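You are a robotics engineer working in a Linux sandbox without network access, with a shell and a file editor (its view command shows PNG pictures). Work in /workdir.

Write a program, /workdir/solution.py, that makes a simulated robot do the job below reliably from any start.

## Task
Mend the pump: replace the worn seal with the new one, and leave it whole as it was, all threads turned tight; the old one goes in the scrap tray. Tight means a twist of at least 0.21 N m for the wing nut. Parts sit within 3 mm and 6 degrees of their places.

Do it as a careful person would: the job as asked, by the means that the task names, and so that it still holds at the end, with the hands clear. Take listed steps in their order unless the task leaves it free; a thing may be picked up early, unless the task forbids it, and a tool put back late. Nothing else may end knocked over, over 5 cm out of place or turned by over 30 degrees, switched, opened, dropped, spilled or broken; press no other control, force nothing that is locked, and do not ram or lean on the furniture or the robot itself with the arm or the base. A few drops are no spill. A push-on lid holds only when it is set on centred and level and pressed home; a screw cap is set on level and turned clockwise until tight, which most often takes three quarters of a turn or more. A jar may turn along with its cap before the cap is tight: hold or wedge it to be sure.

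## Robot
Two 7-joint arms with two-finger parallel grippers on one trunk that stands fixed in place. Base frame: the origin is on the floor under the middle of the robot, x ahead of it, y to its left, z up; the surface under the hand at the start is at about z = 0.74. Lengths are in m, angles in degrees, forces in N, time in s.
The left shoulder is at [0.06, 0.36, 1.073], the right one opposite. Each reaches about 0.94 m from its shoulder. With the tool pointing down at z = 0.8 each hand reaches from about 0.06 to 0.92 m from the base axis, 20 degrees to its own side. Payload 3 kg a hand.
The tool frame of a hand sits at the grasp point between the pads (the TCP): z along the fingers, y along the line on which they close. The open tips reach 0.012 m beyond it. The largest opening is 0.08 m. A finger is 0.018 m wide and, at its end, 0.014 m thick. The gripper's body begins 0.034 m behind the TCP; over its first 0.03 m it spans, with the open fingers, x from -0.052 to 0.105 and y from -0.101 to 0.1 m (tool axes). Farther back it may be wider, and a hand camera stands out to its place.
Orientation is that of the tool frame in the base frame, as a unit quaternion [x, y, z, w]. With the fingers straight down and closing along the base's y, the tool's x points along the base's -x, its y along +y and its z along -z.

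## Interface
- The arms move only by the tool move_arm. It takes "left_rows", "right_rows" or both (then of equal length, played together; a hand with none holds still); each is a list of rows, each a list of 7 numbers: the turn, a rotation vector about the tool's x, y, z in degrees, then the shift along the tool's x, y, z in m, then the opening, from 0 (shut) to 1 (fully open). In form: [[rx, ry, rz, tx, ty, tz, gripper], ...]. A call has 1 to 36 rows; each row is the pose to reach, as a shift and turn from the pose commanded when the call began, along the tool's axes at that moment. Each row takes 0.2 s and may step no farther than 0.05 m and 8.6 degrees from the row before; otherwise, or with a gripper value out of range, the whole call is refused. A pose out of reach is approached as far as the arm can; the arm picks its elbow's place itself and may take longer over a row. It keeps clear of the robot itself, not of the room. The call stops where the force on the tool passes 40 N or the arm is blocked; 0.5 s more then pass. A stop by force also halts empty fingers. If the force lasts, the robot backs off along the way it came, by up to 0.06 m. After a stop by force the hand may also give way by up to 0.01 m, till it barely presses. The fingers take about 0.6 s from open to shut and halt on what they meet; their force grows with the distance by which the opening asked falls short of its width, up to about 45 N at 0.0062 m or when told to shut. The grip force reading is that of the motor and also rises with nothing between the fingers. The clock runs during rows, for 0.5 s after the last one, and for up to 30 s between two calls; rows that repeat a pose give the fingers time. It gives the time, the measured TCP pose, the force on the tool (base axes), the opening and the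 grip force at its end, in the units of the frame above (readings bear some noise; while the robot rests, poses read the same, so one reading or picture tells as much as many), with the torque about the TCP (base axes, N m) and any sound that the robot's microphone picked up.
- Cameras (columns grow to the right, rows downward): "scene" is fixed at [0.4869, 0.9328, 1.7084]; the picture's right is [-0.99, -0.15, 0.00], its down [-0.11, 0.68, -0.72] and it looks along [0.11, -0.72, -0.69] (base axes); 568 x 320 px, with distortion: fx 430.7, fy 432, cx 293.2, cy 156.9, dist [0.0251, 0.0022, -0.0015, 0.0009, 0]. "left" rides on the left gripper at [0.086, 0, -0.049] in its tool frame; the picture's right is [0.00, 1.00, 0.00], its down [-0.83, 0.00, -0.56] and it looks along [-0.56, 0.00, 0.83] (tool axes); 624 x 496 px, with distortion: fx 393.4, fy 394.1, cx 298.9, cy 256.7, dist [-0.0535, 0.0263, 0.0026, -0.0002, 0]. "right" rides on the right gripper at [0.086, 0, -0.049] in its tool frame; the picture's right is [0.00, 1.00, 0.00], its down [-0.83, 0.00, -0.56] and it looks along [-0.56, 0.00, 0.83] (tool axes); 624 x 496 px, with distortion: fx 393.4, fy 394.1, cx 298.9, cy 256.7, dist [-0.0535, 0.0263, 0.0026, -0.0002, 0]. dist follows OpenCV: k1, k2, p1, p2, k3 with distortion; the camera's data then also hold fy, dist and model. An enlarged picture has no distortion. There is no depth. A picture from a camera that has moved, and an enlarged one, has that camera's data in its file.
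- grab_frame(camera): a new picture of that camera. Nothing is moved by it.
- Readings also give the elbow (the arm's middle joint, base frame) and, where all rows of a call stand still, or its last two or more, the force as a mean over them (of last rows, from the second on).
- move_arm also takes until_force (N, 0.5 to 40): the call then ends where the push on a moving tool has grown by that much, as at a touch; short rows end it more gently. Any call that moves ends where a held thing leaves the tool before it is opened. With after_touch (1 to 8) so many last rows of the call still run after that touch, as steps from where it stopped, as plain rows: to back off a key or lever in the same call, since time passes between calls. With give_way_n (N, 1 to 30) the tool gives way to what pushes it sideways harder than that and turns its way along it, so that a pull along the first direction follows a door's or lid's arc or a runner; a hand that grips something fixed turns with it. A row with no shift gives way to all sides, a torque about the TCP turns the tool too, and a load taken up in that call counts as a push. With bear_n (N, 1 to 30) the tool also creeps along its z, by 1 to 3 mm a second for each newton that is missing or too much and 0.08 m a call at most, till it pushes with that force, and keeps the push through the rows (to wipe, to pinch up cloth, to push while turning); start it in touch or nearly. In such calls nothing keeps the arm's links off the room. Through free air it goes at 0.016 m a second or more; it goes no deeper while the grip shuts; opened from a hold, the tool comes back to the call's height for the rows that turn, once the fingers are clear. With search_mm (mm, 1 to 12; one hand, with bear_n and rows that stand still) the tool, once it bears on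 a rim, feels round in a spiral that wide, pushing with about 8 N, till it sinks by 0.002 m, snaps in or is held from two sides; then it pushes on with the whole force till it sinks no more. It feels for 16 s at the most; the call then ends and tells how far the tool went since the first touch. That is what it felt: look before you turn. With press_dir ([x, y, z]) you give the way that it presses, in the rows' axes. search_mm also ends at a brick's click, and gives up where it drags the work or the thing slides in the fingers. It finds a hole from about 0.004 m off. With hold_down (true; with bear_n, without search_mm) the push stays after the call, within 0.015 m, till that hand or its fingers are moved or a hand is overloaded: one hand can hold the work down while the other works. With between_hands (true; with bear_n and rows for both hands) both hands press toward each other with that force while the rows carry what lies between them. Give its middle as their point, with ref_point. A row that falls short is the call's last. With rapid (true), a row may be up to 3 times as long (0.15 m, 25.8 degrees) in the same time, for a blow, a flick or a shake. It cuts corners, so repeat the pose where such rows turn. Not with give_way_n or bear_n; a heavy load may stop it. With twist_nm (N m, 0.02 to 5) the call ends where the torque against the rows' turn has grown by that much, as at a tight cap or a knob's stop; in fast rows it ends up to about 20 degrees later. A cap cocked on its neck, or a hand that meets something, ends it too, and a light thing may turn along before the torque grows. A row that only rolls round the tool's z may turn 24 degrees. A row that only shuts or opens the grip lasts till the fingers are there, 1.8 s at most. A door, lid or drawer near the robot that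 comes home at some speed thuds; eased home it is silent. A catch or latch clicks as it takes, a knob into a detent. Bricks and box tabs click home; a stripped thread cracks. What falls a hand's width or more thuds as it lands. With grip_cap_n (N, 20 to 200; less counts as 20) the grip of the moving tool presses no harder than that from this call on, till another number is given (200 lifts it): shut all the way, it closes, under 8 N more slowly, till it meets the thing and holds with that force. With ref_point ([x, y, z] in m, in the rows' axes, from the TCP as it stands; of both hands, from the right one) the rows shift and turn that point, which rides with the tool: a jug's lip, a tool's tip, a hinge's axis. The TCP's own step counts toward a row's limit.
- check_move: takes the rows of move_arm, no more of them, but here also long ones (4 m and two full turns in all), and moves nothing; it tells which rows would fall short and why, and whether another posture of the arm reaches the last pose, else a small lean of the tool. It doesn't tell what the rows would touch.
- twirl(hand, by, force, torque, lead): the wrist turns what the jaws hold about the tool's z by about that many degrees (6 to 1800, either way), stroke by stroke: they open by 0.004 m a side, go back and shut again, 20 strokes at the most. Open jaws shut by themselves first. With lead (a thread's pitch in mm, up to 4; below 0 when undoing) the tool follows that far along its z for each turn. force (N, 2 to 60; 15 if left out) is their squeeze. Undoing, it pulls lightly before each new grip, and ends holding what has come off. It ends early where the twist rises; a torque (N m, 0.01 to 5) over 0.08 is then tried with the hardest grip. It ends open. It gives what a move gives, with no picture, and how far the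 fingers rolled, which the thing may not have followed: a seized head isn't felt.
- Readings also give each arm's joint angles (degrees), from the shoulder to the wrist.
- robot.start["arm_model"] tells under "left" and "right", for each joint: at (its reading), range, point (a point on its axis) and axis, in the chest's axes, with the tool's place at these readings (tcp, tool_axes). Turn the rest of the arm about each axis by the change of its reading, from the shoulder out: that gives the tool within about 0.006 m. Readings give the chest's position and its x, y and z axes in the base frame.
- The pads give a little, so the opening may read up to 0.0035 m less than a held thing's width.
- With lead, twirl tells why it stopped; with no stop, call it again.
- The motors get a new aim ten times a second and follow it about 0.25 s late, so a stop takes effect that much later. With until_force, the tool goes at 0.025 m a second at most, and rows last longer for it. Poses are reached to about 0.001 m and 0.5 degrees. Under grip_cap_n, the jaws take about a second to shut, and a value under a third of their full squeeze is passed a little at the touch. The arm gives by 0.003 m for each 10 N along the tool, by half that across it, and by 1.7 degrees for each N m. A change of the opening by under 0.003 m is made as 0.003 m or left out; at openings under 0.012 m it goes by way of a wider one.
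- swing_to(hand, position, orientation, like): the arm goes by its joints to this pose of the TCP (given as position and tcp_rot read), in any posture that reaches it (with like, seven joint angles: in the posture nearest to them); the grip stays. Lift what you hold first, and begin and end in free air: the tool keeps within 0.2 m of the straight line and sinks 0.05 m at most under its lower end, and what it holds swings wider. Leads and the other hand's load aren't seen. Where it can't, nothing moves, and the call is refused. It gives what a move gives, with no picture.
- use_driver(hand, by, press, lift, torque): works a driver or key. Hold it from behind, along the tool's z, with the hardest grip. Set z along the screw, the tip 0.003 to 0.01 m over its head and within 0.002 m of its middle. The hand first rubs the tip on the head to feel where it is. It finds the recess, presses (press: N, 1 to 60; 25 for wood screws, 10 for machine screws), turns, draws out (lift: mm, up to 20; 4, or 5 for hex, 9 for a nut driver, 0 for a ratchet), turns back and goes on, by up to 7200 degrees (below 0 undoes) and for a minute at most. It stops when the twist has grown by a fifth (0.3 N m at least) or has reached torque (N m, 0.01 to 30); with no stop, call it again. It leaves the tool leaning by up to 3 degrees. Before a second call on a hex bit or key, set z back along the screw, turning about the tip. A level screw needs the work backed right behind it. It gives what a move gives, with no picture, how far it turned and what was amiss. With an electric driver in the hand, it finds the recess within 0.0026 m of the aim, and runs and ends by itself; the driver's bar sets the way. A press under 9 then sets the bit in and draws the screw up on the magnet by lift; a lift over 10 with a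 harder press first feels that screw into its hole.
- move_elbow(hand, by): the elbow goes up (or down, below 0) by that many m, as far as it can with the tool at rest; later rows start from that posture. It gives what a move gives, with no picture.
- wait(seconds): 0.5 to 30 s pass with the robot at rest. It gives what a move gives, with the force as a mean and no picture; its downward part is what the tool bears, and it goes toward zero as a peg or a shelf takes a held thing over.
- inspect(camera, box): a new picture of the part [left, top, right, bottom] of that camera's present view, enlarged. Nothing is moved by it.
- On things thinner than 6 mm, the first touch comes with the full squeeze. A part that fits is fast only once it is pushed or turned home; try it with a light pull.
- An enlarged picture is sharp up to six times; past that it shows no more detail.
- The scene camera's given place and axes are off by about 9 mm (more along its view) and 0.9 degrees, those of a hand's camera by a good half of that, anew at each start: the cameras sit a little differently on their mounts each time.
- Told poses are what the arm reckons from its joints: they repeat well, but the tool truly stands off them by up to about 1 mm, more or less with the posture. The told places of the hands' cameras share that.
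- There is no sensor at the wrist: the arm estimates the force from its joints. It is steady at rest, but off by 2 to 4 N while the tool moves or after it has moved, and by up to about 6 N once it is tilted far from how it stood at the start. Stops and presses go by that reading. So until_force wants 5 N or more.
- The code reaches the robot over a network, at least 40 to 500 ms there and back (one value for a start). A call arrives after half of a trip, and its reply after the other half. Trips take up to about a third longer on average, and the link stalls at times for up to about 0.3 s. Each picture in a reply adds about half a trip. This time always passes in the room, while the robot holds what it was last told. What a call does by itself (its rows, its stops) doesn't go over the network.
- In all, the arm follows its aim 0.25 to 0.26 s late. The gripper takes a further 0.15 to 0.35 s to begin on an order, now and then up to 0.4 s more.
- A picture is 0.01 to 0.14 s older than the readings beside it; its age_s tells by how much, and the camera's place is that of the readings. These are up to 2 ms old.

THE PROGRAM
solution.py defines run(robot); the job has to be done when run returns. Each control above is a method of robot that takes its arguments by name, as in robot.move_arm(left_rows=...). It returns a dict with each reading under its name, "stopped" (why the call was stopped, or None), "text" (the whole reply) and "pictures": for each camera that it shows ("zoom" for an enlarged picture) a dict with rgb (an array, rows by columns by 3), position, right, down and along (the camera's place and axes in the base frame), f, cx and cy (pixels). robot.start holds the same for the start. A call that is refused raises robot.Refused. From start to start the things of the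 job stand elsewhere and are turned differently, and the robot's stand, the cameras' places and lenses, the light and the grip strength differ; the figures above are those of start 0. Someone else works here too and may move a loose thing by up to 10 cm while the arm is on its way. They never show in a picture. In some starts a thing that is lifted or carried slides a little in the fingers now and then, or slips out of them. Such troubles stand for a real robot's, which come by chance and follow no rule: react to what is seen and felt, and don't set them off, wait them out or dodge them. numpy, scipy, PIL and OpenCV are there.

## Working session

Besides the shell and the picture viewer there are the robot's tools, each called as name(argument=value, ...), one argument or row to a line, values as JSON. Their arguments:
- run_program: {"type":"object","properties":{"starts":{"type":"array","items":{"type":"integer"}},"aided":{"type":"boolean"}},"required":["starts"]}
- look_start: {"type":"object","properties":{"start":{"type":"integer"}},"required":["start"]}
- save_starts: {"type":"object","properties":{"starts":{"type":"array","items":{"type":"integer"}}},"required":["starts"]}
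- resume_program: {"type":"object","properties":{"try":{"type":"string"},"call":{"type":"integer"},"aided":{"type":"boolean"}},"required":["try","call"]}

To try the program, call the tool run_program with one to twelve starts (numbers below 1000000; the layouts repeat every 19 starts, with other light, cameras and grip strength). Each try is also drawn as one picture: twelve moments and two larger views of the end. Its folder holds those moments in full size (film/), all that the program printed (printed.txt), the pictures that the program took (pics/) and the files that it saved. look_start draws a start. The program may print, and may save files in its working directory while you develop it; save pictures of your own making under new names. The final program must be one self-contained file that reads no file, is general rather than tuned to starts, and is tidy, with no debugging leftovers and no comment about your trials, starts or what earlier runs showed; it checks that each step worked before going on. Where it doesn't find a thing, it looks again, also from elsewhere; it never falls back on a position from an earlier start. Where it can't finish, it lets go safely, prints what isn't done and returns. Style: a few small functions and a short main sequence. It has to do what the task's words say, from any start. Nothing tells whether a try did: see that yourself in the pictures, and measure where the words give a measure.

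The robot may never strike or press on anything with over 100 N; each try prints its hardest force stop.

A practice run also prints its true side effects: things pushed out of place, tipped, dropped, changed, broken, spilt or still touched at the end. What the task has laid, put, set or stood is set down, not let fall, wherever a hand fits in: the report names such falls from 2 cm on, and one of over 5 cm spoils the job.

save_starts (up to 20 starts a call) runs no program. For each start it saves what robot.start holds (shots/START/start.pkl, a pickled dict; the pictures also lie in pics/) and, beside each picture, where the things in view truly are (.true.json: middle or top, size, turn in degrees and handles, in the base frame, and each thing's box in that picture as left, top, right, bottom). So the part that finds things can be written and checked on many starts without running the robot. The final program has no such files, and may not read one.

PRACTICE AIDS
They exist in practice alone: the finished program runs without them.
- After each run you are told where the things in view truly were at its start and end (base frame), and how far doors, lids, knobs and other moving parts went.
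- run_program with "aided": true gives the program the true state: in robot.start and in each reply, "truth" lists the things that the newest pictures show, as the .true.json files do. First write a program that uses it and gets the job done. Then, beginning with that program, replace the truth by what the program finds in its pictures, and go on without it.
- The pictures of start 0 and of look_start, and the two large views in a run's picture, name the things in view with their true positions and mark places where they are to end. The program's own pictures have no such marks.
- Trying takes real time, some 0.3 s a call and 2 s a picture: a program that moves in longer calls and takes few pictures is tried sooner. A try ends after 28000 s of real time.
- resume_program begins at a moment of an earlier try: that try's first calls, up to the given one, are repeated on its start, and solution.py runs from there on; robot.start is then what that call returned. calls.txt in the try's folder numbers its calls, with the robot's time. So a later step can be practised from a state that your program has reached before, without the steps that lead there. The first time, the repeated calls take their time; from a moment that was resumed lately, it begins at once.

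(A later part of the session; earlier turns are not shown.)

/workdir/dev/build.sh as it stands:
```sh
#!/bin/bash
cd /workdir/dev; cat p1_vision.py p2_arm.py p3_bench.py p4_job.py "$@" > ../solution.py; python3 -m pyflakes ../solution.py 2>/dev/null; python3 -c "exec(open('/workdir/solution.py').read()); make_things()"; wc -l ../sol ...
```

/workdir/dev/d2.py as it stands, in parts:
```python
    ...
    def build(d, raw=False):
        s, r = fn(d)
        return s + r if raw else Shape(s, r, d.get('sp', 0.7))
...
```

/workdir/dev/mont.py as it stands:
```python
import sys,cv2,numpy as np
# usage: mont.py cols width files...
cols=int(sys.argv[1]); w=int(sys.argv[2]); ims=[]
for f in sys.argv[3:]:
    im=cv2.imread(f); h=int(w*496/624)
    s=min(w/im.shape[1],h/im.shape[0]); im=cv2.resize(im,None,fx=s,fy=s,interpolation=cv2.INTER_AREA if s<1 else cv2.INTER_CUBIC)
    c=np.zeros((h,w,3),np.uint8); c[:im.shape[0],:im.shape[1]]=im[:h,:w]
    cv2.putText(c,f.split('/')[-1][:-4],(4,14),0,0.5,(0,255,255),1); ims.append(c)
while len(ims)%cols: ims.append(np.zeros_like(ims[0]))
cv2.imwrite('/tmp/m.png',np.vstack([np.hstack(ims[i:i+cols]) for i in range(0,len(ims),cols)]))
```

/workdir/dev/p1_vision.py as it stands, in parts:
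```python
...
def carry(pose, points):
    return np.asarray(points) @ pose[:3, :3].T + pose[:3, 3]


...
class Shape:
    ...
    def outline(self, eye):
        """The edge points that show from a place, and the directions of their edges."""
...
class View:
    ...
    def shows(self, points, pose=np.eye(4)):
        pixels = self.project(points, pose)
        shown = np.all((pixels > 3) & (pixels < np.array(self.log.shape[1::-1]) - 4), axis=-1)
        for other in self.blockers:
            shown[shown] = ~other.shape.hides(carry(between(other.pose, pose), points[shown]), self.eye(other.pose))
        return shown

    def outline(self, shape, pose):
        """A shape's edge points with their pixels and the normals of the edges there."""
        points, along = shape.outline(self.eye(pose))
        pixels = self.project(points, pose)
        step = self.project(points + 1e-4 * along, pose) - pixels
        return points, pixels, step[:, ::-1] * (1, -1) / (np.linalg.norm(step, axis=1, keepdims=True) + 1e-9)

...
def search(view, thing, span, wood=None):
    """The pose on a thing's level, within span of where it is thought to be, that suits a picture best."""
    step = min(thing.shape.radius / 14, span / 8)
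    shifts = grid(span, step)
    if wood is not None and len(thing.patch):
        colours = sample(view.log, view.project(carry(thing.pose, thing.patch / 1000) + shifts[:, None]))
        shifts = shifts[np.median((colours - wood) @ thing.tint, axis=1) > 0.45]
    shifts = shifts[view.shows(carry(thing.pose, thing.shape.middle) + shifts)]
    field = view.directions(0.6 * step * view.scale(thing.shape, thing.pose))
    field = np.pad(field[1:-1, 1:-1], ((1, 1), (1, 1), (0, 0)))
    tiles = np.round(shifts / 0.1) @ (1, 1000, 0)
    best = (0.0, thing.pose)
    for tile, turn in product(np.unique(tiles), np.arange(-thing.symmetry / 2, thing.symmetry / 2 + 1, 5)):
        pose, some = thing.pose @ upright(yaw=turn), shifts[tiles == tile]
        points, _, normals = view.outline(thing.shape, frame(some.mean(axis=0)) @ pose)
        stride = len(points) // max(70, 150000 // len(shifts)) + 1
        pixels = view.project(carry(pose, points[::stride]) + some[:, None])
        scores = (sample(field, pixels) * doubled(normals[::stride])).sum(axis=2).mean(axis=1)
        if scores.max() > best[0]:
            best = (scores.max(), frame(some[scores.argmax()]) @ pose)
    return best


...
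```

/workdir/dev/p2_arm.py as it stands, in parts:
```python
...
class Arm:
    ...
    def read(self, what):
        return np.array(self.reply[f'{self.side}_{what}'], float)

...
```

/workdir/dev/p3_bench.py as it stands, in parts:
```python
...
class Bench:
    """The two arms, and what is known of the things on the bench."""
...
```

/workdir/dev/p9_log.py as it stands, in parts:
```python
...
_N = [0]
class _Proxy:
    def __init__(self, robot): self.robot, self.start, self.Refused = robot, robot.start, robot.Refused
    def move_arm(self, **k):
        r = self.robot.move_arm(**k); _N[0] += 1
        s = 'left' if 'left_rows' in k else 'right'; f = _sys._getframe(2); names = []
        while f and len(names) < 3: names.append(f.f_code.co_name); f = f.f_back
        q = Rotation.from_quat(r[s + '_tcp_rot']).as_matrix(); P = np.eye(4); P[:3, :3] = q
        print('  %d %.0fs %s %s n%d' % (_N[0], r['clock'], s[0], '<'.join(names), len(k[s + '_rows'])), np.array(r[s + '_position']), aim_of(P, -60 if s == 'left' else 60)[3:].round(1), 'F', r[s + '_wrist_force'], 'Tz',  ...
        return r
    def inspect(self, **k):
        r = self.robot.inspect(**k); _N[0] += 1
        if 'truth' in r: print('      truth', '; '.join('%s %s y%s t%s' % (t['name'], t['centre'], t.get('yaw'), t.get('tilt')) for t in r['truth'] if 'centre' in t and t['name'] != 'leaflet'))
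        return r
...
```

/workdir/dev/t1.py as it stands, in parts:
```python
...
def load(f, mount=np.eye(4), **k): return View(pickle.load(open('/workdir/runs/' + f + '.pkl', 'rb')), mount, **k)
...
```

```bash
cd /workdir/dev; python3 - <<'EOF'
s=open('p9_log.py').read()
s=s.replace('''class _Proxy:
    def __init__(self, robot): self.robot, self.start, self.Refused = robot, robot.start, robot.Refused
''','''import pickle as _pk
REPLAY = None
def _read(path):
    out = []
    with open(path + '/log.pkl', 'rb') as f:
        try:
            while True: out.append(_pk.load(f))
        except EOFError: return out
class _Tape:
    def __init__(self, robot):
        self.robot, self.Refused, self.out = robot, robot.Refused, open('log.pkl', 'wb')
        self.old = _read('/workdir/runs/' + REPLAY[0])[:REPLAY[1] + 1] if REPLAY else []
        self.start = self.call('start', {})
    def call(self, name, k):
        if self.old:
            n0, k0, r = self.old.pop(0)
            if n0 != name: raise SystemExit('replay diverges at %d: %s vs %s' % (_N[0] + 1, n0, name))
            for key in k:
                if key.endswith('rows') and (np.shape(k[key]) != np.shape(k0.get(key)) or np.abs((np.array(k[key]) - k0[key]) * [1, 1, 1, 1000, 1000, 1000, 10]).max() > 0.3): print('  !! replay differs at', _N[0] + 1)
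            r = {**r, 'pictures': {c: {**p, 'rgb': cv2.imdecode(p['rgb'], 1)} for c, p in r.get('pictures', {}).items()}}
        else:
            r = self.robot.start if name == 'start' else getattr(self.robot, name)(**k)
        _pk.dump((name, k, {**r, 'pictures': {c: {**p, 'rgb': cv2.imencode('.png', np.asarray(p['rgb']))[1]} for c, p in (r.get('pictures') or {}).items()}}), self.out); self.out.flush()
        return r
    def __getattr__(self, name): return lambda **k: self.call(name, k)
class _Proxy:
    def __init__(self, robot): self.robot = _Tape(robot); self.start, self.Refused = self.robot.start, robot.Refused
''')
open('p9_log.py','w').write(s)
EOF
./build.sh p9_log.py
```

```text
963 ../solution.py
```

run_program(
  starts=[0],
  aided=true,
)

```text
start 0: the program ran to its end; ended at 109 s after 42 calls; force stops 0; side effects: none; picture: runs/024_start0/film.png
truly, at the start (base frame, m): new seal middle [0.571, -0.064, 0.747], turned 117.0 degrees; three eared casing middle [0.676, 0.16, 0.823], turned -90.0 degrees; impeller retainer middle [0.675, 0.16, 0.828], turned -90.0 degrees; wing nut middle [0.726, 0.16, 0.826], turned -90.0 degrees; wing nut middle [0.653, 0.206, 0.826], turned -90.0 degrees; wing nut middle [0.653, 0.114, 0.826], turned -90.0 degrees; scrap top [0.723, 0.007, 0.744], turned -88.0 degrees; scrap tray middle [0.723, 0.007, 0.751], turned -88.0 degrees; leaflet middle [0.931, 0.111, 0.873], turned -102.0 degrees
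truly, at the end (base frame, m): new seal middle [0.571, -0.064, 0.747], turned 117.0 degrees; three eared casing middle [0.676, 0.16, 0.823], turned -90.0 degrees; impeller retainer middle [0.675, 0.16, 0.828], turned -90.0 degrees; wing nut middle [0.726, 0.16, 0.826], turned -90.0 degrees; wing nut middle [0.653, 0.206, 0.826], turned -90.0 degrees; wing nut middle [0.653, 0.114, 0.826], turned -90.0 degrees; scrap top [0.723, 0.007, 0.744], turned -88.0 degrees
.0, 1.2] Tz -0.11 gap 0.08  
      truth new seal [0.571, -0.064, 0.747] y117.0 t0; three eared casing [0.676, 0.16, 0.823] y-90.0 t0; impeller retainer [0.675, 0.16, 0.828] y-90.0 t0; wing nut [0.726, 0.16, 0.826] y-90.0 t0; wing nut [0.653, 0.206, 0.826] y-90.0 t0; wing nut [0.653, 0.114, 0.826] y-90.0 t0; scrap tray [0.723, 0.007, 0.751] y-88.0 t0
    calib [0.6763 0.16   0.7399] yaw -0.01 mount [ 0.7186 -4.1224 -4.8537] [ 0.1037 -0.1711  0.1854] [0.59 0.62 0.61]
  34 85s r move<travel<travel n19 [ 0.3596 -0.4194  1.0794] [-0.1  0.2  0.1] F [1.0, 0.9, 0.0] Tz -0.01 gap 0.08  
  35 89s l move<travel<see_on_pump n17 [0.6543 0.2067 0.8816] [  0.    0.2 -19.9] F [-0.6, -1.3, 0.2] Tz 0.1 gap 0.0218  
      truth new seal [0.571, -0.064, 0.747] y117.0 t0; three eared casing [0.676, 0.16, 0.823] y-90.0 t0; impeller retainer [0.675, 0.16, 0.828] y-90.0 t0; wing nut [0.726, 0.16, 0.826] y-90.0 t0; wing nut [0.653, 0.206, 0.826] y-90.0 t0; wing nut [0.653, 0.114, 0.826] y-90.0 t0; scrap tray [0.723, 0.007, 0.751] y-88.0 t0
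    36 spot wing nut 1 span 0.004 agree 0.17 [0.651  0.2067 0.8179] yaw 73.3 moved [-3.8  0.5  0. ]
  37 94s l move<travel<see_on_pump n16 [0.6543 0.2062 0.8818] [  -0.2    0.  -110.1] F [-0.4, -1.3, 0.0] Tz 0.18 gap 0.0218  
      truth new seal [0.571, -0.064, 0.747] y117.0 t0; three eared casing [0.676, 0.16, 0.823] y-90.0 t0; impeller retainer [0.675, 0.16, 0.828] y-90.0 t0; wing nut [0.726, 0.16, 0.826] y-90.0 t0; wing nut [0.653, 0.206, 0.826] y-90.0 t0; wing nut [0.653, 0.114, 0.826] y-90.0 t0; scrap tray [0.723, 0.007, 0.751] y-88.0 t0
    38 spot wing nut 1 span 0.004 agree 0.30 [0.6551 0.2077 0.8179] yaw -88.9 moved [0.4 1.5 0. ]
  39 102s l move<travel<see_on_pump n29 [0.6544 0.2062 0.8818] [ 0.2 -0.  69.9] F [0.5, -1.1, -0.7] Tz 0.11 gap 0.0218  
      truth new seal [0.571, -0.064, 0.747] y117.0 t0; three eared casing [0.676, 0.16, 0.823] y-90.0 t0; impeller retainer [0.675, 0.16, 0.828] y-90.0 t0; wing nut [0.726, 0.16, 0.826] y-90.0 t0; wing nut [0.653, 0.206, 0.826] y-90.0 t0; wing nut [0.653, 0.114, 0.826] y-90.0 t0; scrap tray [0.723, 0.007, 0.751] y-88.0 t0
    40 spot wing nut 1 span 0.004 agree 0.17 [0.6544 0.204  0.8179] yaw 89.2 moved [-0.3 -2.2  0. ]
Not finished: the wing nut 1 is not on its stud
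  41 107s l move<travel<run n17 [0.3601 0.4206 1.0796] [-0.1  0.  -0.1] F [-1.1, -1.0, -0.9] Tz 0.09 gap 0.0218  
  42 109s r move<travel<run n4 [ 0.3596 -0.4193  1.0794] [-0.1  0.2  0.1] F [0.4, -1.0, 0.5] Tz -0.12 gap 0.08
```

```bash
cd /workdir/dev; cat > replay.py <<'EOF'
"""python3 replay.py RUN [first_call_to_draw last]: replays a tape through the present code, drawing each spot"""
import sys, os, glob
run = sys.argv[1]; lo = int(sys.argv[2]) if len(sys.argv) > 2 else 0; hi = int(sys.argv[3]) if len(sys.argv) > 3 else 10**6
os.makedirs('/tmp/rp', exist_ok=True); os.chdir('/tmp/rp')
for f in glob.glob('*.png'): os.remove(f)
src = ''.join(open('/workdir/dev/' + f).read() for f in ('p1_vision.py', 'p2_arm.py', 'p3_bench.py', 'p4_job.py', 'p9_log.py'))
name = run
exec(compile(src, 'solution', 'exec'))
REPLAY = (name, hi)
def overlay(v, items, name):
    im = cv2.resize((np.exp(v.log)-12).round().clip(0,255).astype(np.uint8)[:, :, ::-1].copy(), None, fx=1.5, fy=1.5, interpolation=cv2.INTER_CUBIC)
    for (shape, pose), col in zip(items, [(0, 255, 0), (255, 0, 255), (0, 255, 255)]):
        pts, px, _ = v.outline(shape, pose)
        for p in px[v.shows(pts,pose)]: cv2.circle(im, (int((p[0] * 1.5 + 0.25) * 16), int((p[1] * 1.5 + .25) * 16)), 30, col, -1, cv2.LINE_AA, 4)
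    cv2.imwrite('/tmp/rp/' + name + '.png', im)
_s3 = Bench.spot
def _spot3(self, view, thing, span, *a):
    r = _s3(self, view, thing, span, *a)
    if _N[0] >= lo: overlay(view, [(thing.shape, r[1]), (thing.shape, thing.pose)], '%03d' % _N[0])
    return r
Bench.spot = _spot3
class Dead:
    class Refused(Exception): pass
    def __getattr__(self, n): raise SystemExit('end of tape')
run(Dead())
EOF
time python3 replay.py 024_start0 30 | grep -v truth | cut -c1-210; python3 mont.py 3 620 /tmp/rp/*.png
```

```text
  1 4s r move<travel<travel n14 [ 0.3598 -0.4198  1.0797] [0. 0. 0.] F [0.6, 1.3, 0.7] Tz 0.06 gap 0.08  
  2 6s l move<travel<find_pump n8 [0.3796 0.3005 1.0999] [0. 0. 0.] F [-1.9, 0.7, -1.5] Tz 0.0 gap 0.08  
  4 10s l move<travel<find_pump n11 [ 0.3794 -0.      1.1003] [0. 0. 0.] F [-0.7, 1.1, -1.2] Tz 0.01 gap 0.08  
  6 13s l move<travel<find_pump n8 [0.5401 0.1005 1.0996] [0. 0. 0.] F [-0.5, -0.3, 0.1] Tz 0.1 gap 0.08  
  8 19s l move<measure_pump<survey n4 [0.6066 0.0364 1.0597] [0. 0. 0.] F [-1.6, -0.3, -1.7] Tz 0.15 gap 0.08  
  10 22s l move<measure_pump<survey n8 [0.6065 0.2967 1.0601] [0. 0. 0.] F [0.3, -0.9, -0.1] Tz 0.08 gap 0.08  
  12 25s l move<measure_pump<survey n11 [0.6363 0.1961 0.9401] [ 0.  -0.3 70. ] F [-1.7, 0.2, -1.1] Tz 0.22 gap 0.08  
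  14 29s l move<measure_pump<survey n11 [0.6265 0.1667 0.9395] [0.  0.  0.1] F [-0.8, 0.0, 0.1] Tz 0.05 gap 0.08  
  16 33s l move<measure_pump<survey n13 [0.6667 0.1363 0.9397] [ -0.    0.2 -79.9] F [-1.0, -1.1, 0.2] Tz 0.09 gap 0.08  
  18 37s l move<measure_pump<survey n14 [0.6666 0.1661 0.9495] [   0.1   -0.2 -169.9] F [-0.8, -2.1, -1.9] Tz 0.14 gap 0.08  
  20 40s l move<measure_pump<survey n10 [0.6666 0.1662 0.9001] [   0.     0.  -110.1] F [-0.6, -0.5, 0.6] Tz 0.14 gap 0.08  
  22 46s l move<measure_pump<survey n20 [0.6664 0.1664 0.9003] [-0.2  0.1 20. ] F [-0.5, 0.4, -0.7] Tz 0.07 gap 0.08  
    calib [0.6763 0.16   0.74  ] yaw -0.01 mount [-0.595   3.9785 10.185 ] [-0.3004 -0.5633 -0.0018] [0.6  0.61 0.58 0.58 0.64 0.58 0.61 0.57]
  24 52s l move<measure_pump<survey n2 [0.6758 0.1596 0.8779] [ 0.1 -0.1 20. ] F [-0.3, -0.4, 0.2] Tz 0.15 gap 0.0218  
  25 55s l move<lower<measure_pump n19 [0.6765 0.1597 0.8664] [ 0.  -0.1 20. ] F [-0.8, -0.4, 0.0] Tz 0.12 gap 0.0218  stopped in row 12 (left hand): the force on the tool changed by as much as was asked; the c
  26 56s l move<measure_pump<survey n3 [0.676  0.161  0.9163] [-0.   0.1 19.9] F [-0.2, 0.1, -0.4] Tz 0.1 gap 0.0218  
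    calib [0.6763 0.16   0.7399] yaw -0.01 mount [-0.6018  3.9321 10.2681] [-0.2977 -0.5619 -0.0013] [0.6  0.61 0.58 0.58 0.64 0.58 0.61 0.57]
    26 spot leaflet span 0.330 agree 0.91 [0.8419 0.1289 0.7399] yaw -11.7 moved [ 15.6 -31.1   0. ]
    26 spot leaflet span 0.330 agree 0.90 [0.8416 0.1289 0.7399] yaw -11.9 moved [ 15.3 -31.1   0. ]
    26 spot leaflet span 0.330 agree 0.98 [0.8431 0.1317 0.7399] yaw -12.0 moved [ 16.8 -28.3   0. ]
    26 spot tray span 0.330 agree 0.58 [0.7251 0.0073 0.7399] yaw 90.5 moved [  48.8 -152.7    0. ]
    26 spot tray span 0.330 agree 0.62 [0.7249 0.0075 0.7399] yaw 90.4 moved [  48.6 -152.5    0. ]
    26 spot tray span 0.330 agree 0.59 [0.7236 0.0103 0.7399] yaw -86.9 moved [  47.4 -149.7    0. ]
    26 spot new seal span 0.330 agree 0.87 [ 0.5723 -0.0643  0.7399] yaw 0.0 moved [-103.9 -224.3    0. ]
    26 spot new seal span 0.330 agree 0.89 [ 0.5723 -0.0646  0.7399] yaw 0.0 moved [-104.  -224.6    0. ]
    26 spot new seal span 0.330 agree 0.37 [0.6159 0.2283 0.7399] yaw 0.0 moved [-60.3  68.3   0. ]
  27 68s l move<travel<travel n18 [0.3604 0.4209 1.0803] [ 0.1  0.1 -0.2] F [-0.3, 0.5, -1.2] Tz 0.1 gap 0.0218  
  28 73s r move<travel<survey n19 [ 0.6261 -0.0103  0.9599] [ 0.1  0.1 80. ] F [-0.3, 0.9, 0.7] Tz 0.03 gap 0.08  
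  30 76s r move<travel<survey n8 [0.5368 0.0604 0.9599] [ 0.  -0.1 49.9] F [1.6, -1.1, 0.9] Tz -0.05 gap 0.08  
  32 79s r move<travel<survey n8 [0.5369 0.0604 0.9597] [ 0.1 -0.2 14.9] F [-0.1, 2.0, 1.2] Tz -0.11 gap 0.08  
    calib [0.6763 0.16   0.7399] yaw -0.01 mount [ 0.7186 -4.1224 -4.8537] [ 0.1037 -0.1711  0.1854] [0.59 0.62 0.61]
  34 85s r move<travel<travel n19 [ 0.3596 -0.4194  1.0794] [-0.1  0.2  0.1] F [1.0, 0.9, 0.0] Tz -0.01 gap 0.08  
  35 89s l move<travel<see_on_pump n17 [0.6543 0.2067 0.8816] [  0.    0.2 -19.9] F [-0.6, -1.3, 0.2] Tz 0.1 gap 0.0218  
    36 spot wing nut 1 span 0.004 agree 0.17 [0.651  0.2067 0.8179] yaw 73.3 moved [-3.8  0.5  0. ]
  37 94s l move<travel<see_on_pump n16 [0.6543 0.2062 0.8818] [  -0.2    0.  -110.1] F [-0.4, -1.3, 0.0] Tz 0.18 gap 0.0218  
    38 spot wing nut 1 span 0.004 agree 0.30 [0.6551 0.2077 0.8179] yaw -88.9 moved [0.4 1.5 0. ]
  39 102s l move<travel<see_on_pump n29 [0.6544 0.2062 0.8818] [ 0.2 -0.  69.9] F [0.5, -1.1, -0.7] Tz 0.11 gap 0.0218  
    40 spot wing nut 1 span 0.004 agree 0.17 [0.6544 0.204  0.8179] yaw 89.2 moved [-0.3 -2.2  0. ]
Not finished: the wing nut 1 is not on its stud
  41 107s l move<travel<run n17 [0.3601 0.4206 1.0796] [-0.1  0.  -0.1] F [-1.1, -1.0, -0.9] Tz 0.09 gap 0.0218  
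  42 109s r move<travel<run n4 [ 0.3596 -0.4193  1.0794] [-0.1  0.2  0.1] F [0.4, -1.0, 0.5] Tz -0.12 gap 0.08  
real	0m21.745s
user	0m23.955s
sys	0m1.244s
```

View /tmp/m.png

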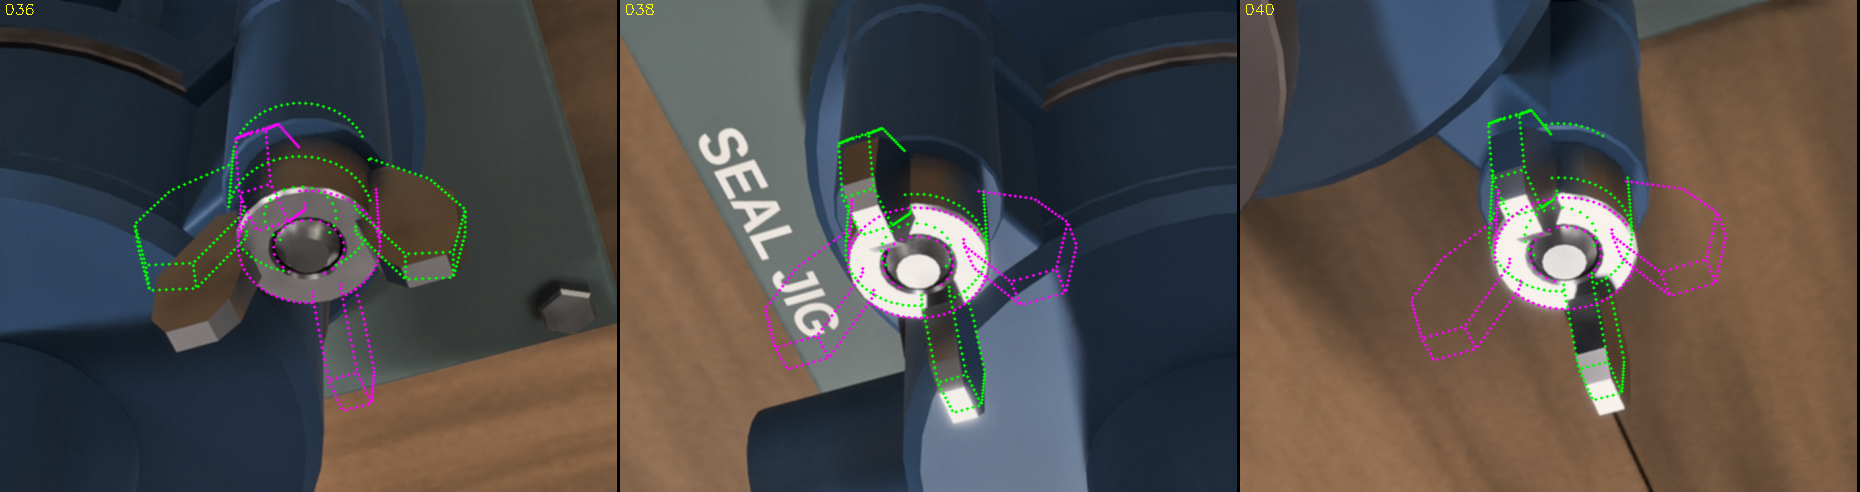

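```bash
cd /workdir/dev; python3 - <<'EOF'
s=open('p1_vision.py').read()
s=s.replace('''    shifts = shifts[view.shows(carry(thing.pose, thing.shape.middle) + shifts)]
''','''    if span > thing.shape.radius:
        shifts = shifts[view.shows(carry(thing.pose, thing.shape.middle) + shifts)]
''')
open('p1_vision.py','w').write(s)
EOF
cat > resume.sh <<'EOF'
#!/bin/bash
# resume.sh RUN CALL: build a solution that replays the tape up to CALL and then goes on live
cd /workdir/dev; echo "REPLAY = ('$1', $2)" > /tmp/rep.py; ./build.sh p9_log.py /tmp/rep.py
EOF
chmod +x resume.sh; python3 replay.py 024_start0 30 36 | grep -v truth | cut -c1-210 | tail -3; ./resume.sh 024_start0 36
```

```text
  34 85s r move<travel<travel n19 [ 0.3596 -0.4194  1.0794] [-0.1  0.2  0.1] F [1.0, 0.9, 0.0] Tz -0.01 gap 0.08  
  35 89s l move<travel<see_on_pump n17 [0.6543 0.2067 0.8816] [  0.    0.2 -19.9] F [-0.6, -1.3, 0.2] Tz 0.1 gap 0.0218  
    36 spot wing nut 1 span 0.004 agree 0.45 [0.6547 0.2062 0.8179] yaw -90.1 moved [ 0. -0.  0.]
965 ../solution.py
end of tape
```

resume_program(
  try="runs/024_start0",
  call=36,
  aided=true,
)

```text
start 0: the program ran to its end; ended at 142 s after 15 calls; force stops 0; side effects: none; picture: runs/025_start0/film.png
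truly, at the start (base frame, m): new seal middle [0.571, -0.064, 0.747], turned 117.0 degrees; three eared casing middle [0.676, 0.16, 0.823], turned -90.0 degrees; impeller retainer middle [0.675, 0.16, 0.828], turned -90.0 degrees; wing nut middle [0.726, 0.16, 0.826], turned -90.0 degrees; wing nut middle [0.653, 0.206, 0.826], turned -90.0 degrees; wing nut middle [0.653, 0.114, 0.826], turned -90.0 degrees; scrap top [0.723, 0.007, 0.744], turned -88.0 degrees; scrap tray middle [0.723, 0.007, 0.751], turned -88.0 degrees; leaflet middle [0.931, 0.111, 0.873], turned -102.0 degrees
truly, at the end (base frame, m): new seal middle [0.571, -0.064, 0.747], turned 117.0 degrees; three eared casing middle [0.676, 0.16, 0.823], turned -90.0 degrees; impeller retainer middle [0.675, 0.16, 0.828], turned -90.0 degrees; wing nut middle [0.726, 0.16, 0.826], turned -90.0 degrees; wing nut middle [0.653, 0.206, 0.828], turned 47.0 degrees; wing nut middle [0.653, 0.114, 0.826], turned -90.0 degrees; scrap top [0.723, 0.007, 0.744], turned -88.0 degrees; scrap tray middle [0.723, 0.007, 0.751], turned -88.0 degrees; leaflet middle [0.931, 0.111, 0.873], turned -102.0 degrees
h new seal [0.571, -0.064, 0.747] y117.0 t0; three eared casing [0.676, 0.16, 0.823] y-90.0 t0; impeller retainer [0.675, 0.16, 0.828] y-90.0 t0; wing nut [0.726, 0.16, 0.826] y-90.0 t0; wing nut [0.653, 0.206, 0.826] y-90.0 t0; wing nut [0.653, 0.114, 0.826] y-90.0 t0; scrap tray [0.723, 0.007, 0.751] y-88.0 t0
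    38 spot wing nut 1 span 0.008 agree 0.64 [0.6547 0.2061 0.8179] yaw -89.5 moved [-0.1 -0.   0. ]
  39 114s l move<take<unscrew n2 [0.6546 0.2065 0.8542] [ -0.3  -0.  -89.5] F [-0.9, -0.3, -0.4] Tz 0.11 gap 0.0218  
  40 115s l move<settle<take n2 [0.6545 0.2063 0.853 ] [  0.2   0.1 -89.6] F [-1.1, -0.8, 0.0] Tz 0.14 gap 0.0218  
  41 116s l move<settle<take n2 [0.6549 0.2063 0.8544] [  0.2   0.1 -89.6] F [-1.0, -0.9, -0.6] Tz 0.09 gap 0.0218  
  42 118s l move<settle<take n2 [0.6549 0.2055 0.8541] [ -0.3  -0.  -89.6] F [-0.9, -1.3, -0.8] Tz 0.07 gap 0.0218  
  43 120s l move<lower<take n9 [0.6549 0.2057 0.8318] [ -0.3  -0.  -89.6] F [-0.9, -0.5, 0.1] Tz 0.11 gap 0.0218  
  44 122s l grip<take<unscrew n2 [0.6535 0.2056 0.8316] [ -0.2  -0.  -89.6] F [-5.7, 0.0, 0.2] Tz 0.08 gap 0.0109  
      truth new seal [0.571, -0.064, 0.747] y117.0 t0; three eared casing [0.676, 0.16, 0.823] y-90.0 t0; impeller retainer [0.675, 0.16, 0.828] y-90.0 t0; wing nut [0.726, 0.16, 0.826] y-90.0 t0; wing nut [0.653, 0.206, 0.826] y-90.0 t0; wing nut [0.653, 0.114, 0.826] y-90.0 t0; scrap tray [0.723, 0.007, 0.751] y-88.0 t0
    45 spot wing nut 1 span 0.004 agree 0.45 [0.6544 0.2066 0.8179] yaw -89.8 moved [-0.3  0.5  0. ]
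  46 125s l comes_along<unscrew<mend n7 [0.6543 0.2067 0.8319] [-0.1 -0.  45.2] F [-0.8, 2.3, -5.4] Tz 0.27 gap 0.0109  
  47 132s l comes_along<unscrew<mend n24 [0.6523 0.2051 0.8343] [-0.2  0.2 44.9] F [-4.3, 0.7, 0.2] Tz 0.11 gap 0.0109  
  48 138s l comes_along<unscrew<mend n24 [0.6526 0.2052 0.8352] [ 0.2  0.2 45. ] F [-4.1, -0.3, 1.8] Tz 0.1 gap 0.0109  
  49 139s l move<unscrew<mend n2 [0.6536 0.2061 0.846 ] [-0.2 -0.1 45. ] F [-1.0, -1.0, -14.4] Tz 0.07 gap 0.002  
  50 141s l move<travel<approach n13 [0.6378 0.2116 0.8622] [-0.2 -0.2 38.5] F [-0.8, 0.2, -1.8] Tz 0.23 gap 0.0  stopped in row 3 (left hand): the held thing left the tool; the commanded pose is now the measured one
Not finished: the left arm was stopped on its way: stopped in row 3 (left hand): the held thing left the tool; the commanded pose is now the measured one
  51 142s r move<travel<run n4 [ 0.3599 -0.4193  1.0797] [-0.1  0.2  0.1] F [0.7, -0.6, -0.8] Tz 0.1 gap 0.08
```

```bash
cd /workdir/dev; sed -i 's/overlay(view, \[(thing.shape, r\[1\]), (thing.shape, thing.pose)\], /overlay(view, [(thing.shape, r[1]), (thing.shape, thing.pose)] + [(b.shape, b.pose) for b in view.blockers[-2:]], /; s/\[(0, 255, 0), (255, 0, 255), (0, 255, 255)\]/[(0, 255, 0), (255, 0, 255), (0, 255, 255), (0, 255, 255)]/' replay.py; python3 replay.py 025_start0 37 | grep -v truth | cut -c1-210 | tail -18 | head -4; python3 mont.py 2 900 /tmp/rp/*.png; grep -A30 "free after" ../runs/007_start0/printed.txt | head -20;  sed -n '/^def run/,$p' ../runs/007_start0/solution.py
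```

```text
  35 89s l move<travel<see_on_pump n17 [0.6543 0.2067 0.8816] [  0.    0.2 -19.9] F [-0.6, -1.3, 0.2] Tz 0.1 gap 0.0218  
    36 spot wing nut 1 span 0.004 agree 0.45 [0.6547 0.2062 0.8179] yaw -90.1 moved [ 0. -0.  0.]
  37 112s l move<travel<take n14 [0.6544 0.2068 0.8815] [ -0.3   0.  -90.1] F [-0.2, -0.1, -0.5] Tz 0.03 gap 0.0218  
    38 spot wing nut 1 span 0.008 agree 0.64 [0.6547 0.2061 0.8179] yaw -89.5 moved [-0.1 -0.   0. ]
free after 13 86.8 -0.00010000000000076614 [-0.4 -1.2 -1.9]
down t=95.2 pos [0.5001 0.33   0.754 ] cmd [0.5001 0.33   0.754 ] eul [ 0.   0.  -0.2] F [-1.2  0.   0.4] T [ 0.07 -0.25  0.24] gap 0.0109 gf 44.9 j7 -29.0 stopped stopped in row 5 (left hand): the force on the tool changed by as much as was asked; the commanded pose now lies on the row's line, as far along as the tool got 
free after 13 184.1 -0.0006000000000007111 [-1.1 -0.4 -1.3]
down t=192.7 pos [0.5603 0.3297 0.7544] cmd [0.5603 0.3297 0.7544] eul [0.1 0.1 0.3] F [-0.7 -0.4  1.1] T [ 0.01 -0.13  0.1 ] gap 0.0109 gf 44.9 j7 -33.6 stopped stopped in row 6 (left hand): the force on the tool changed by as much as was asked; the commanded pose now lies on the row's line, as far along as the tool got 
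free after 13 282.1 -0.00010000000000076614 [-0.6 -1.7 -0.4]
down t=290.5 pos [0.6193 0.331  0.754 ] cmd [0.6193 0.331  0.754 ] eul [-0.  -0.2  0.1] F [ 0.  -0.9 -0.5] T [ 0.31 -0.01  0.14] gap 0.0109 gf 44.5 j7 -32.8 stopped stopped in row 6 (left hand): the force on the tool changed by as much as was asked; the commanded pose now lies on the row's line, as far along as the tool got 
  TRUTH nuts new seal [0.571, -0.064, 0.747] yaw 117.0 tilt 0 z [0.74, 0.754]; three eared casing [0.675, 0.16, 0.823] yaw -90.0 tilt 0 z [0.792, 0.854]; wing nut [0.62, 0.331, 0.748] yaw 0.0 tilt 0 z [0.74, 0.757]; wing nut [0.5, 0.33, 0.748] yaw 0.0 tilt 0 z [0.74, 0.757]; wing nut [0.561, 0.331, 0.748] yaw 0.0 tilt 0 z [0.74, 0.757]; scrap tray [0.723, 0.007, 0.751] yaw -88.0 tilt 0 z [0.74, 0.762]; leaflet [0.931, 0.111, 0.873] yaw -102.0 tilt 0 z [0.74, 1.005]
 t=297.5 pos [0.6754 0.1596 0.8421] cmd [0.6757 0.16   0.842 ] eul [ 0.1 -0.1 -0.3] F [-0.6 -0.5 -0.1] T [ 0.06 -0.1   0.11] gap 0.048 gf 0.1 j7 -7.7 stopped None 
  TRUTH c0 three eared casing [0.675, 0.16, 0.823] yaw -90.0 tilt 0 z [0.792, 0.854]
 t=299.3 pos [0.6756 0.16   0.842 ] cmd [0.6757 0.16   0.842 ] eul [ 0.  -0.1 -0.3] F [-1.1  0.1  0. ] T [ 0.18 -0.22  0.08] gap 0.0339 gf 45.0 j7 -7.9 stopped None 
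 t=301.1 pos [0.6755 0.1591 0.8479] cmd [0.6757 0.16   0.85  ] eul [ 0.1 -0.1 -0.3] F [-0.9 -0.5 -6.9] T [ 0.04 -0.18  0.02] gap 0.0339 gf 45.4 j7 -7.5 stopped None 
 t=303.1 pos [0.6755 0.1593 0.8997] cmd [0.6757 0.16   0.9   ] eul [ 0.1  0.  -0.3] F [-1.  -0.5 -8.4] T [ 0.08 -0.2   0.03] gap 0.0339 gf 44.7 j7 -5.6 stopped None 
  TRUTH c1 new seal [0.571, -0.064, 0.747] yaw 117.0 tilt 0 z [0.74, 0.754]; vaned impeller [0.675, 0.16, 0.812] yaw -90.0 tilt 0 z [0.803, 0.821]; three eared casing [0.675, 0.16, 0.881] yaw -90.0 tilt 0 z [0.85, 0.912]; wing nut [0.62, 0.331, 0.748] yaw 0.0 tilt 0 z [0.74, 0.757]; wing nut [0.5, 0.33, 0.748] yaw 0.0 tilt 0 z [0.74, 0.757]; wing nut [0.561, 0.331, 0.748] yaw 0.0 tilt 0 z [0.74, 0.757]; scrap tray [0.723, 0.007, 0.751] yaw -88.0 tilt 0 z [0.74, 0.762]; leaflet [0.931, 0.111, 0.873] yaw -102.0 tilt 0 z [0.74, 1.005]
down t=309.4 pos [0.7007 0.3593 0.7899] cmd [0.7007 0.3593 0.7899] eul [ 0.  -0.1 -0.3] F [-0.7 -1.3 -5.8] T [ 0.09 -0.08  0.15] gap 0.0339 gf 44.5 j7 -28.8 stopped stopped in row 9 (left hand): the force on the tool changed by as much as was asked; the commanded pose now lies on the row's line, as far along as the tool got 
[{'name': 'new seal', 'centre': [0.571, -0.064, 0.747], 'size': [0.024, 0.024, 0.014], 'yaw': 117.0, 'tilt': 0, 'foot_top_z': [0.74, 0.754]}, {'name': 'vaned impeller', 'centre': [0.675, 0.16, 0.812], 'size': [0.058, 0.058, 0.019], 'yaw': -90.0, 'tilt': 0, 'foot_top_z': [0.803, 0.821]}, {'name': 'three eared casing', 'centre': [0.701, 0.359, 0.771], 'size': [0.108, 0.118, 0.062], 'yaw': -90.0, 'tilt': 0, 'foot_top_z': [0.74, 0.802]}, {'name': 'impeller retainer', 'centre': [0.675, 0.16, 0.828], 'size': [0.018, 0.018, 0.013], 'yaw': -90.0, 'tilt': 0, 'foot_top_z': [0.822, 0.835]}, {'name': 'wing nut',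 'centre': [0.62, 0.331, 0.748], 'size': [0.029, 0.012, 0.017], 'yaw': 0.0, 'tilt': 0, 'foot_top_z': [0.74, 0.757]}, {'name': 'wing nut', 'centre': [0.5, 0.33, 0.748], 'size': [0.029, 0.012, 0.017], 'yaw': 0.0, 'tilt': 0, 'foot_top_z': [0.74, 0.757]}, {'name': 'wing nut', 'centre': [0.561, 0.331, 0.748], 'size': [0.029, 0.012, 0.017], 'yaw': 0.0, 'tilt': 0, 'foot_top_z': [0.74, 0.757]}, {'name': 'scrap', 'top': [0.723, 0.007, 0.744], 'size': [0.104, 0.084], 'yaw': -88.0}, {'name': 'scrap tray', 'centre': [0.723, 0.007, 0.751], 'size': [0.11, 0.09, 0.022], 'yaw': -88.0, 'tilt': 0, 'foot_top_z': [0.74, 0.762]}, {'name': 'leaflet', 'centre': [0.931, 0.111, 0.873], 'size': [0.42, 0.193, 0.265], 'yaw': -102.0, 'tilt': 0, 'foot_top_z': [0.74, 1.005]}]
  TRUTH c2 new seal [0.571, -0.064, 0.747] yaw 117.0 tilt 0 z [0.74, 0.754]; vaned impeller [0.675, 0.16, 0.812] yaw -90.0 tilt 0 z [0.803, 0.821]; three eared casing [0.701, 0.359, 0.771] yaw -90.0 tilt 0 z [0.74, 0.802]; impeller retainer [0.675, 0.16, 0.828] yaw -90.0 tilt 0 z [0.822, 0.835]; wing nut [0.62, 0.331, 0.748] yaw 0.0 tilt 0 z [0.74, 0.757]; wing nut [0.5, 0.33, 0.748] yaw 0.0 tilt 0 z [0.74, 0.757]; wing nut [0.561, 0.331, 0.748] yaw 0.0 tilt 0 z [0.74, 0.757]; scrap tray [0.723, 0.007, 0.751] yaw -88.0 tilt 0 z [0.74, 0.762]; leaflet [0.931, 0.111, 0.873] yaw -102.0 tilt 0 z [0.74, 1.005]
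def run(robot):
    L = Hand(robot, 'left'); L.yaw = 0
    nuts = [(0.6535, 0.206), (0.6535, 0.114), (0.7262, 0.160)]
    for i, xy in enumerate(nuts):
        undo(L, xy)
        goy(L, L.p + [0, 0, 0.04], step=0.01)
        q = np.array([0.50 + 0.06 * i, 0.33, 0.0])
        goy(L, q + [0, 0, 0.88], 0)
        goy(L, q + [0, 0, 0.76])
        goy(L, q + [0, 0, 0.745], step=0.002, until_force=5); L.show('down')
        goy(L, g=0.25)
        goy(L, q + [0, 0, 0.89])
    truth(robot, tag='nuts')
    c = np.array([0.6757, 0.160, 0.0])
    goy(L, c + [0, 0, 0.90], 0, 0.6)
    goy(L, c + [0, 0, 0.842], hold=1); L.show()
    truth(robot, ['casing'], tag='c0')
    goy(L, g=0); L.show()
    goy(L, c + [0, 0, 0.85], step=0.002); L.show()
    goy(L, c + [0, 0, 0.90], step=0.01); L.show()
    truth(robot, tag='c1')
    q = np.array([0.70, 0.36, 0.0])
    goy(L, q + [0, 0, 0.90])
    goy(L, q + [0, 0, 0.80])
    goy(L, q + [0, 0, 0.78], step=0.002, until_force=5); L.show('down')
    goy(L, g=0.6)
    goy(L, q + [0, 0, 0.90])
    goy(L, c + [-0.02, 0, 0.89])
    print(robot.grab_frame(camera='left')['truth'])
    truth(robot, tag='c2')
```

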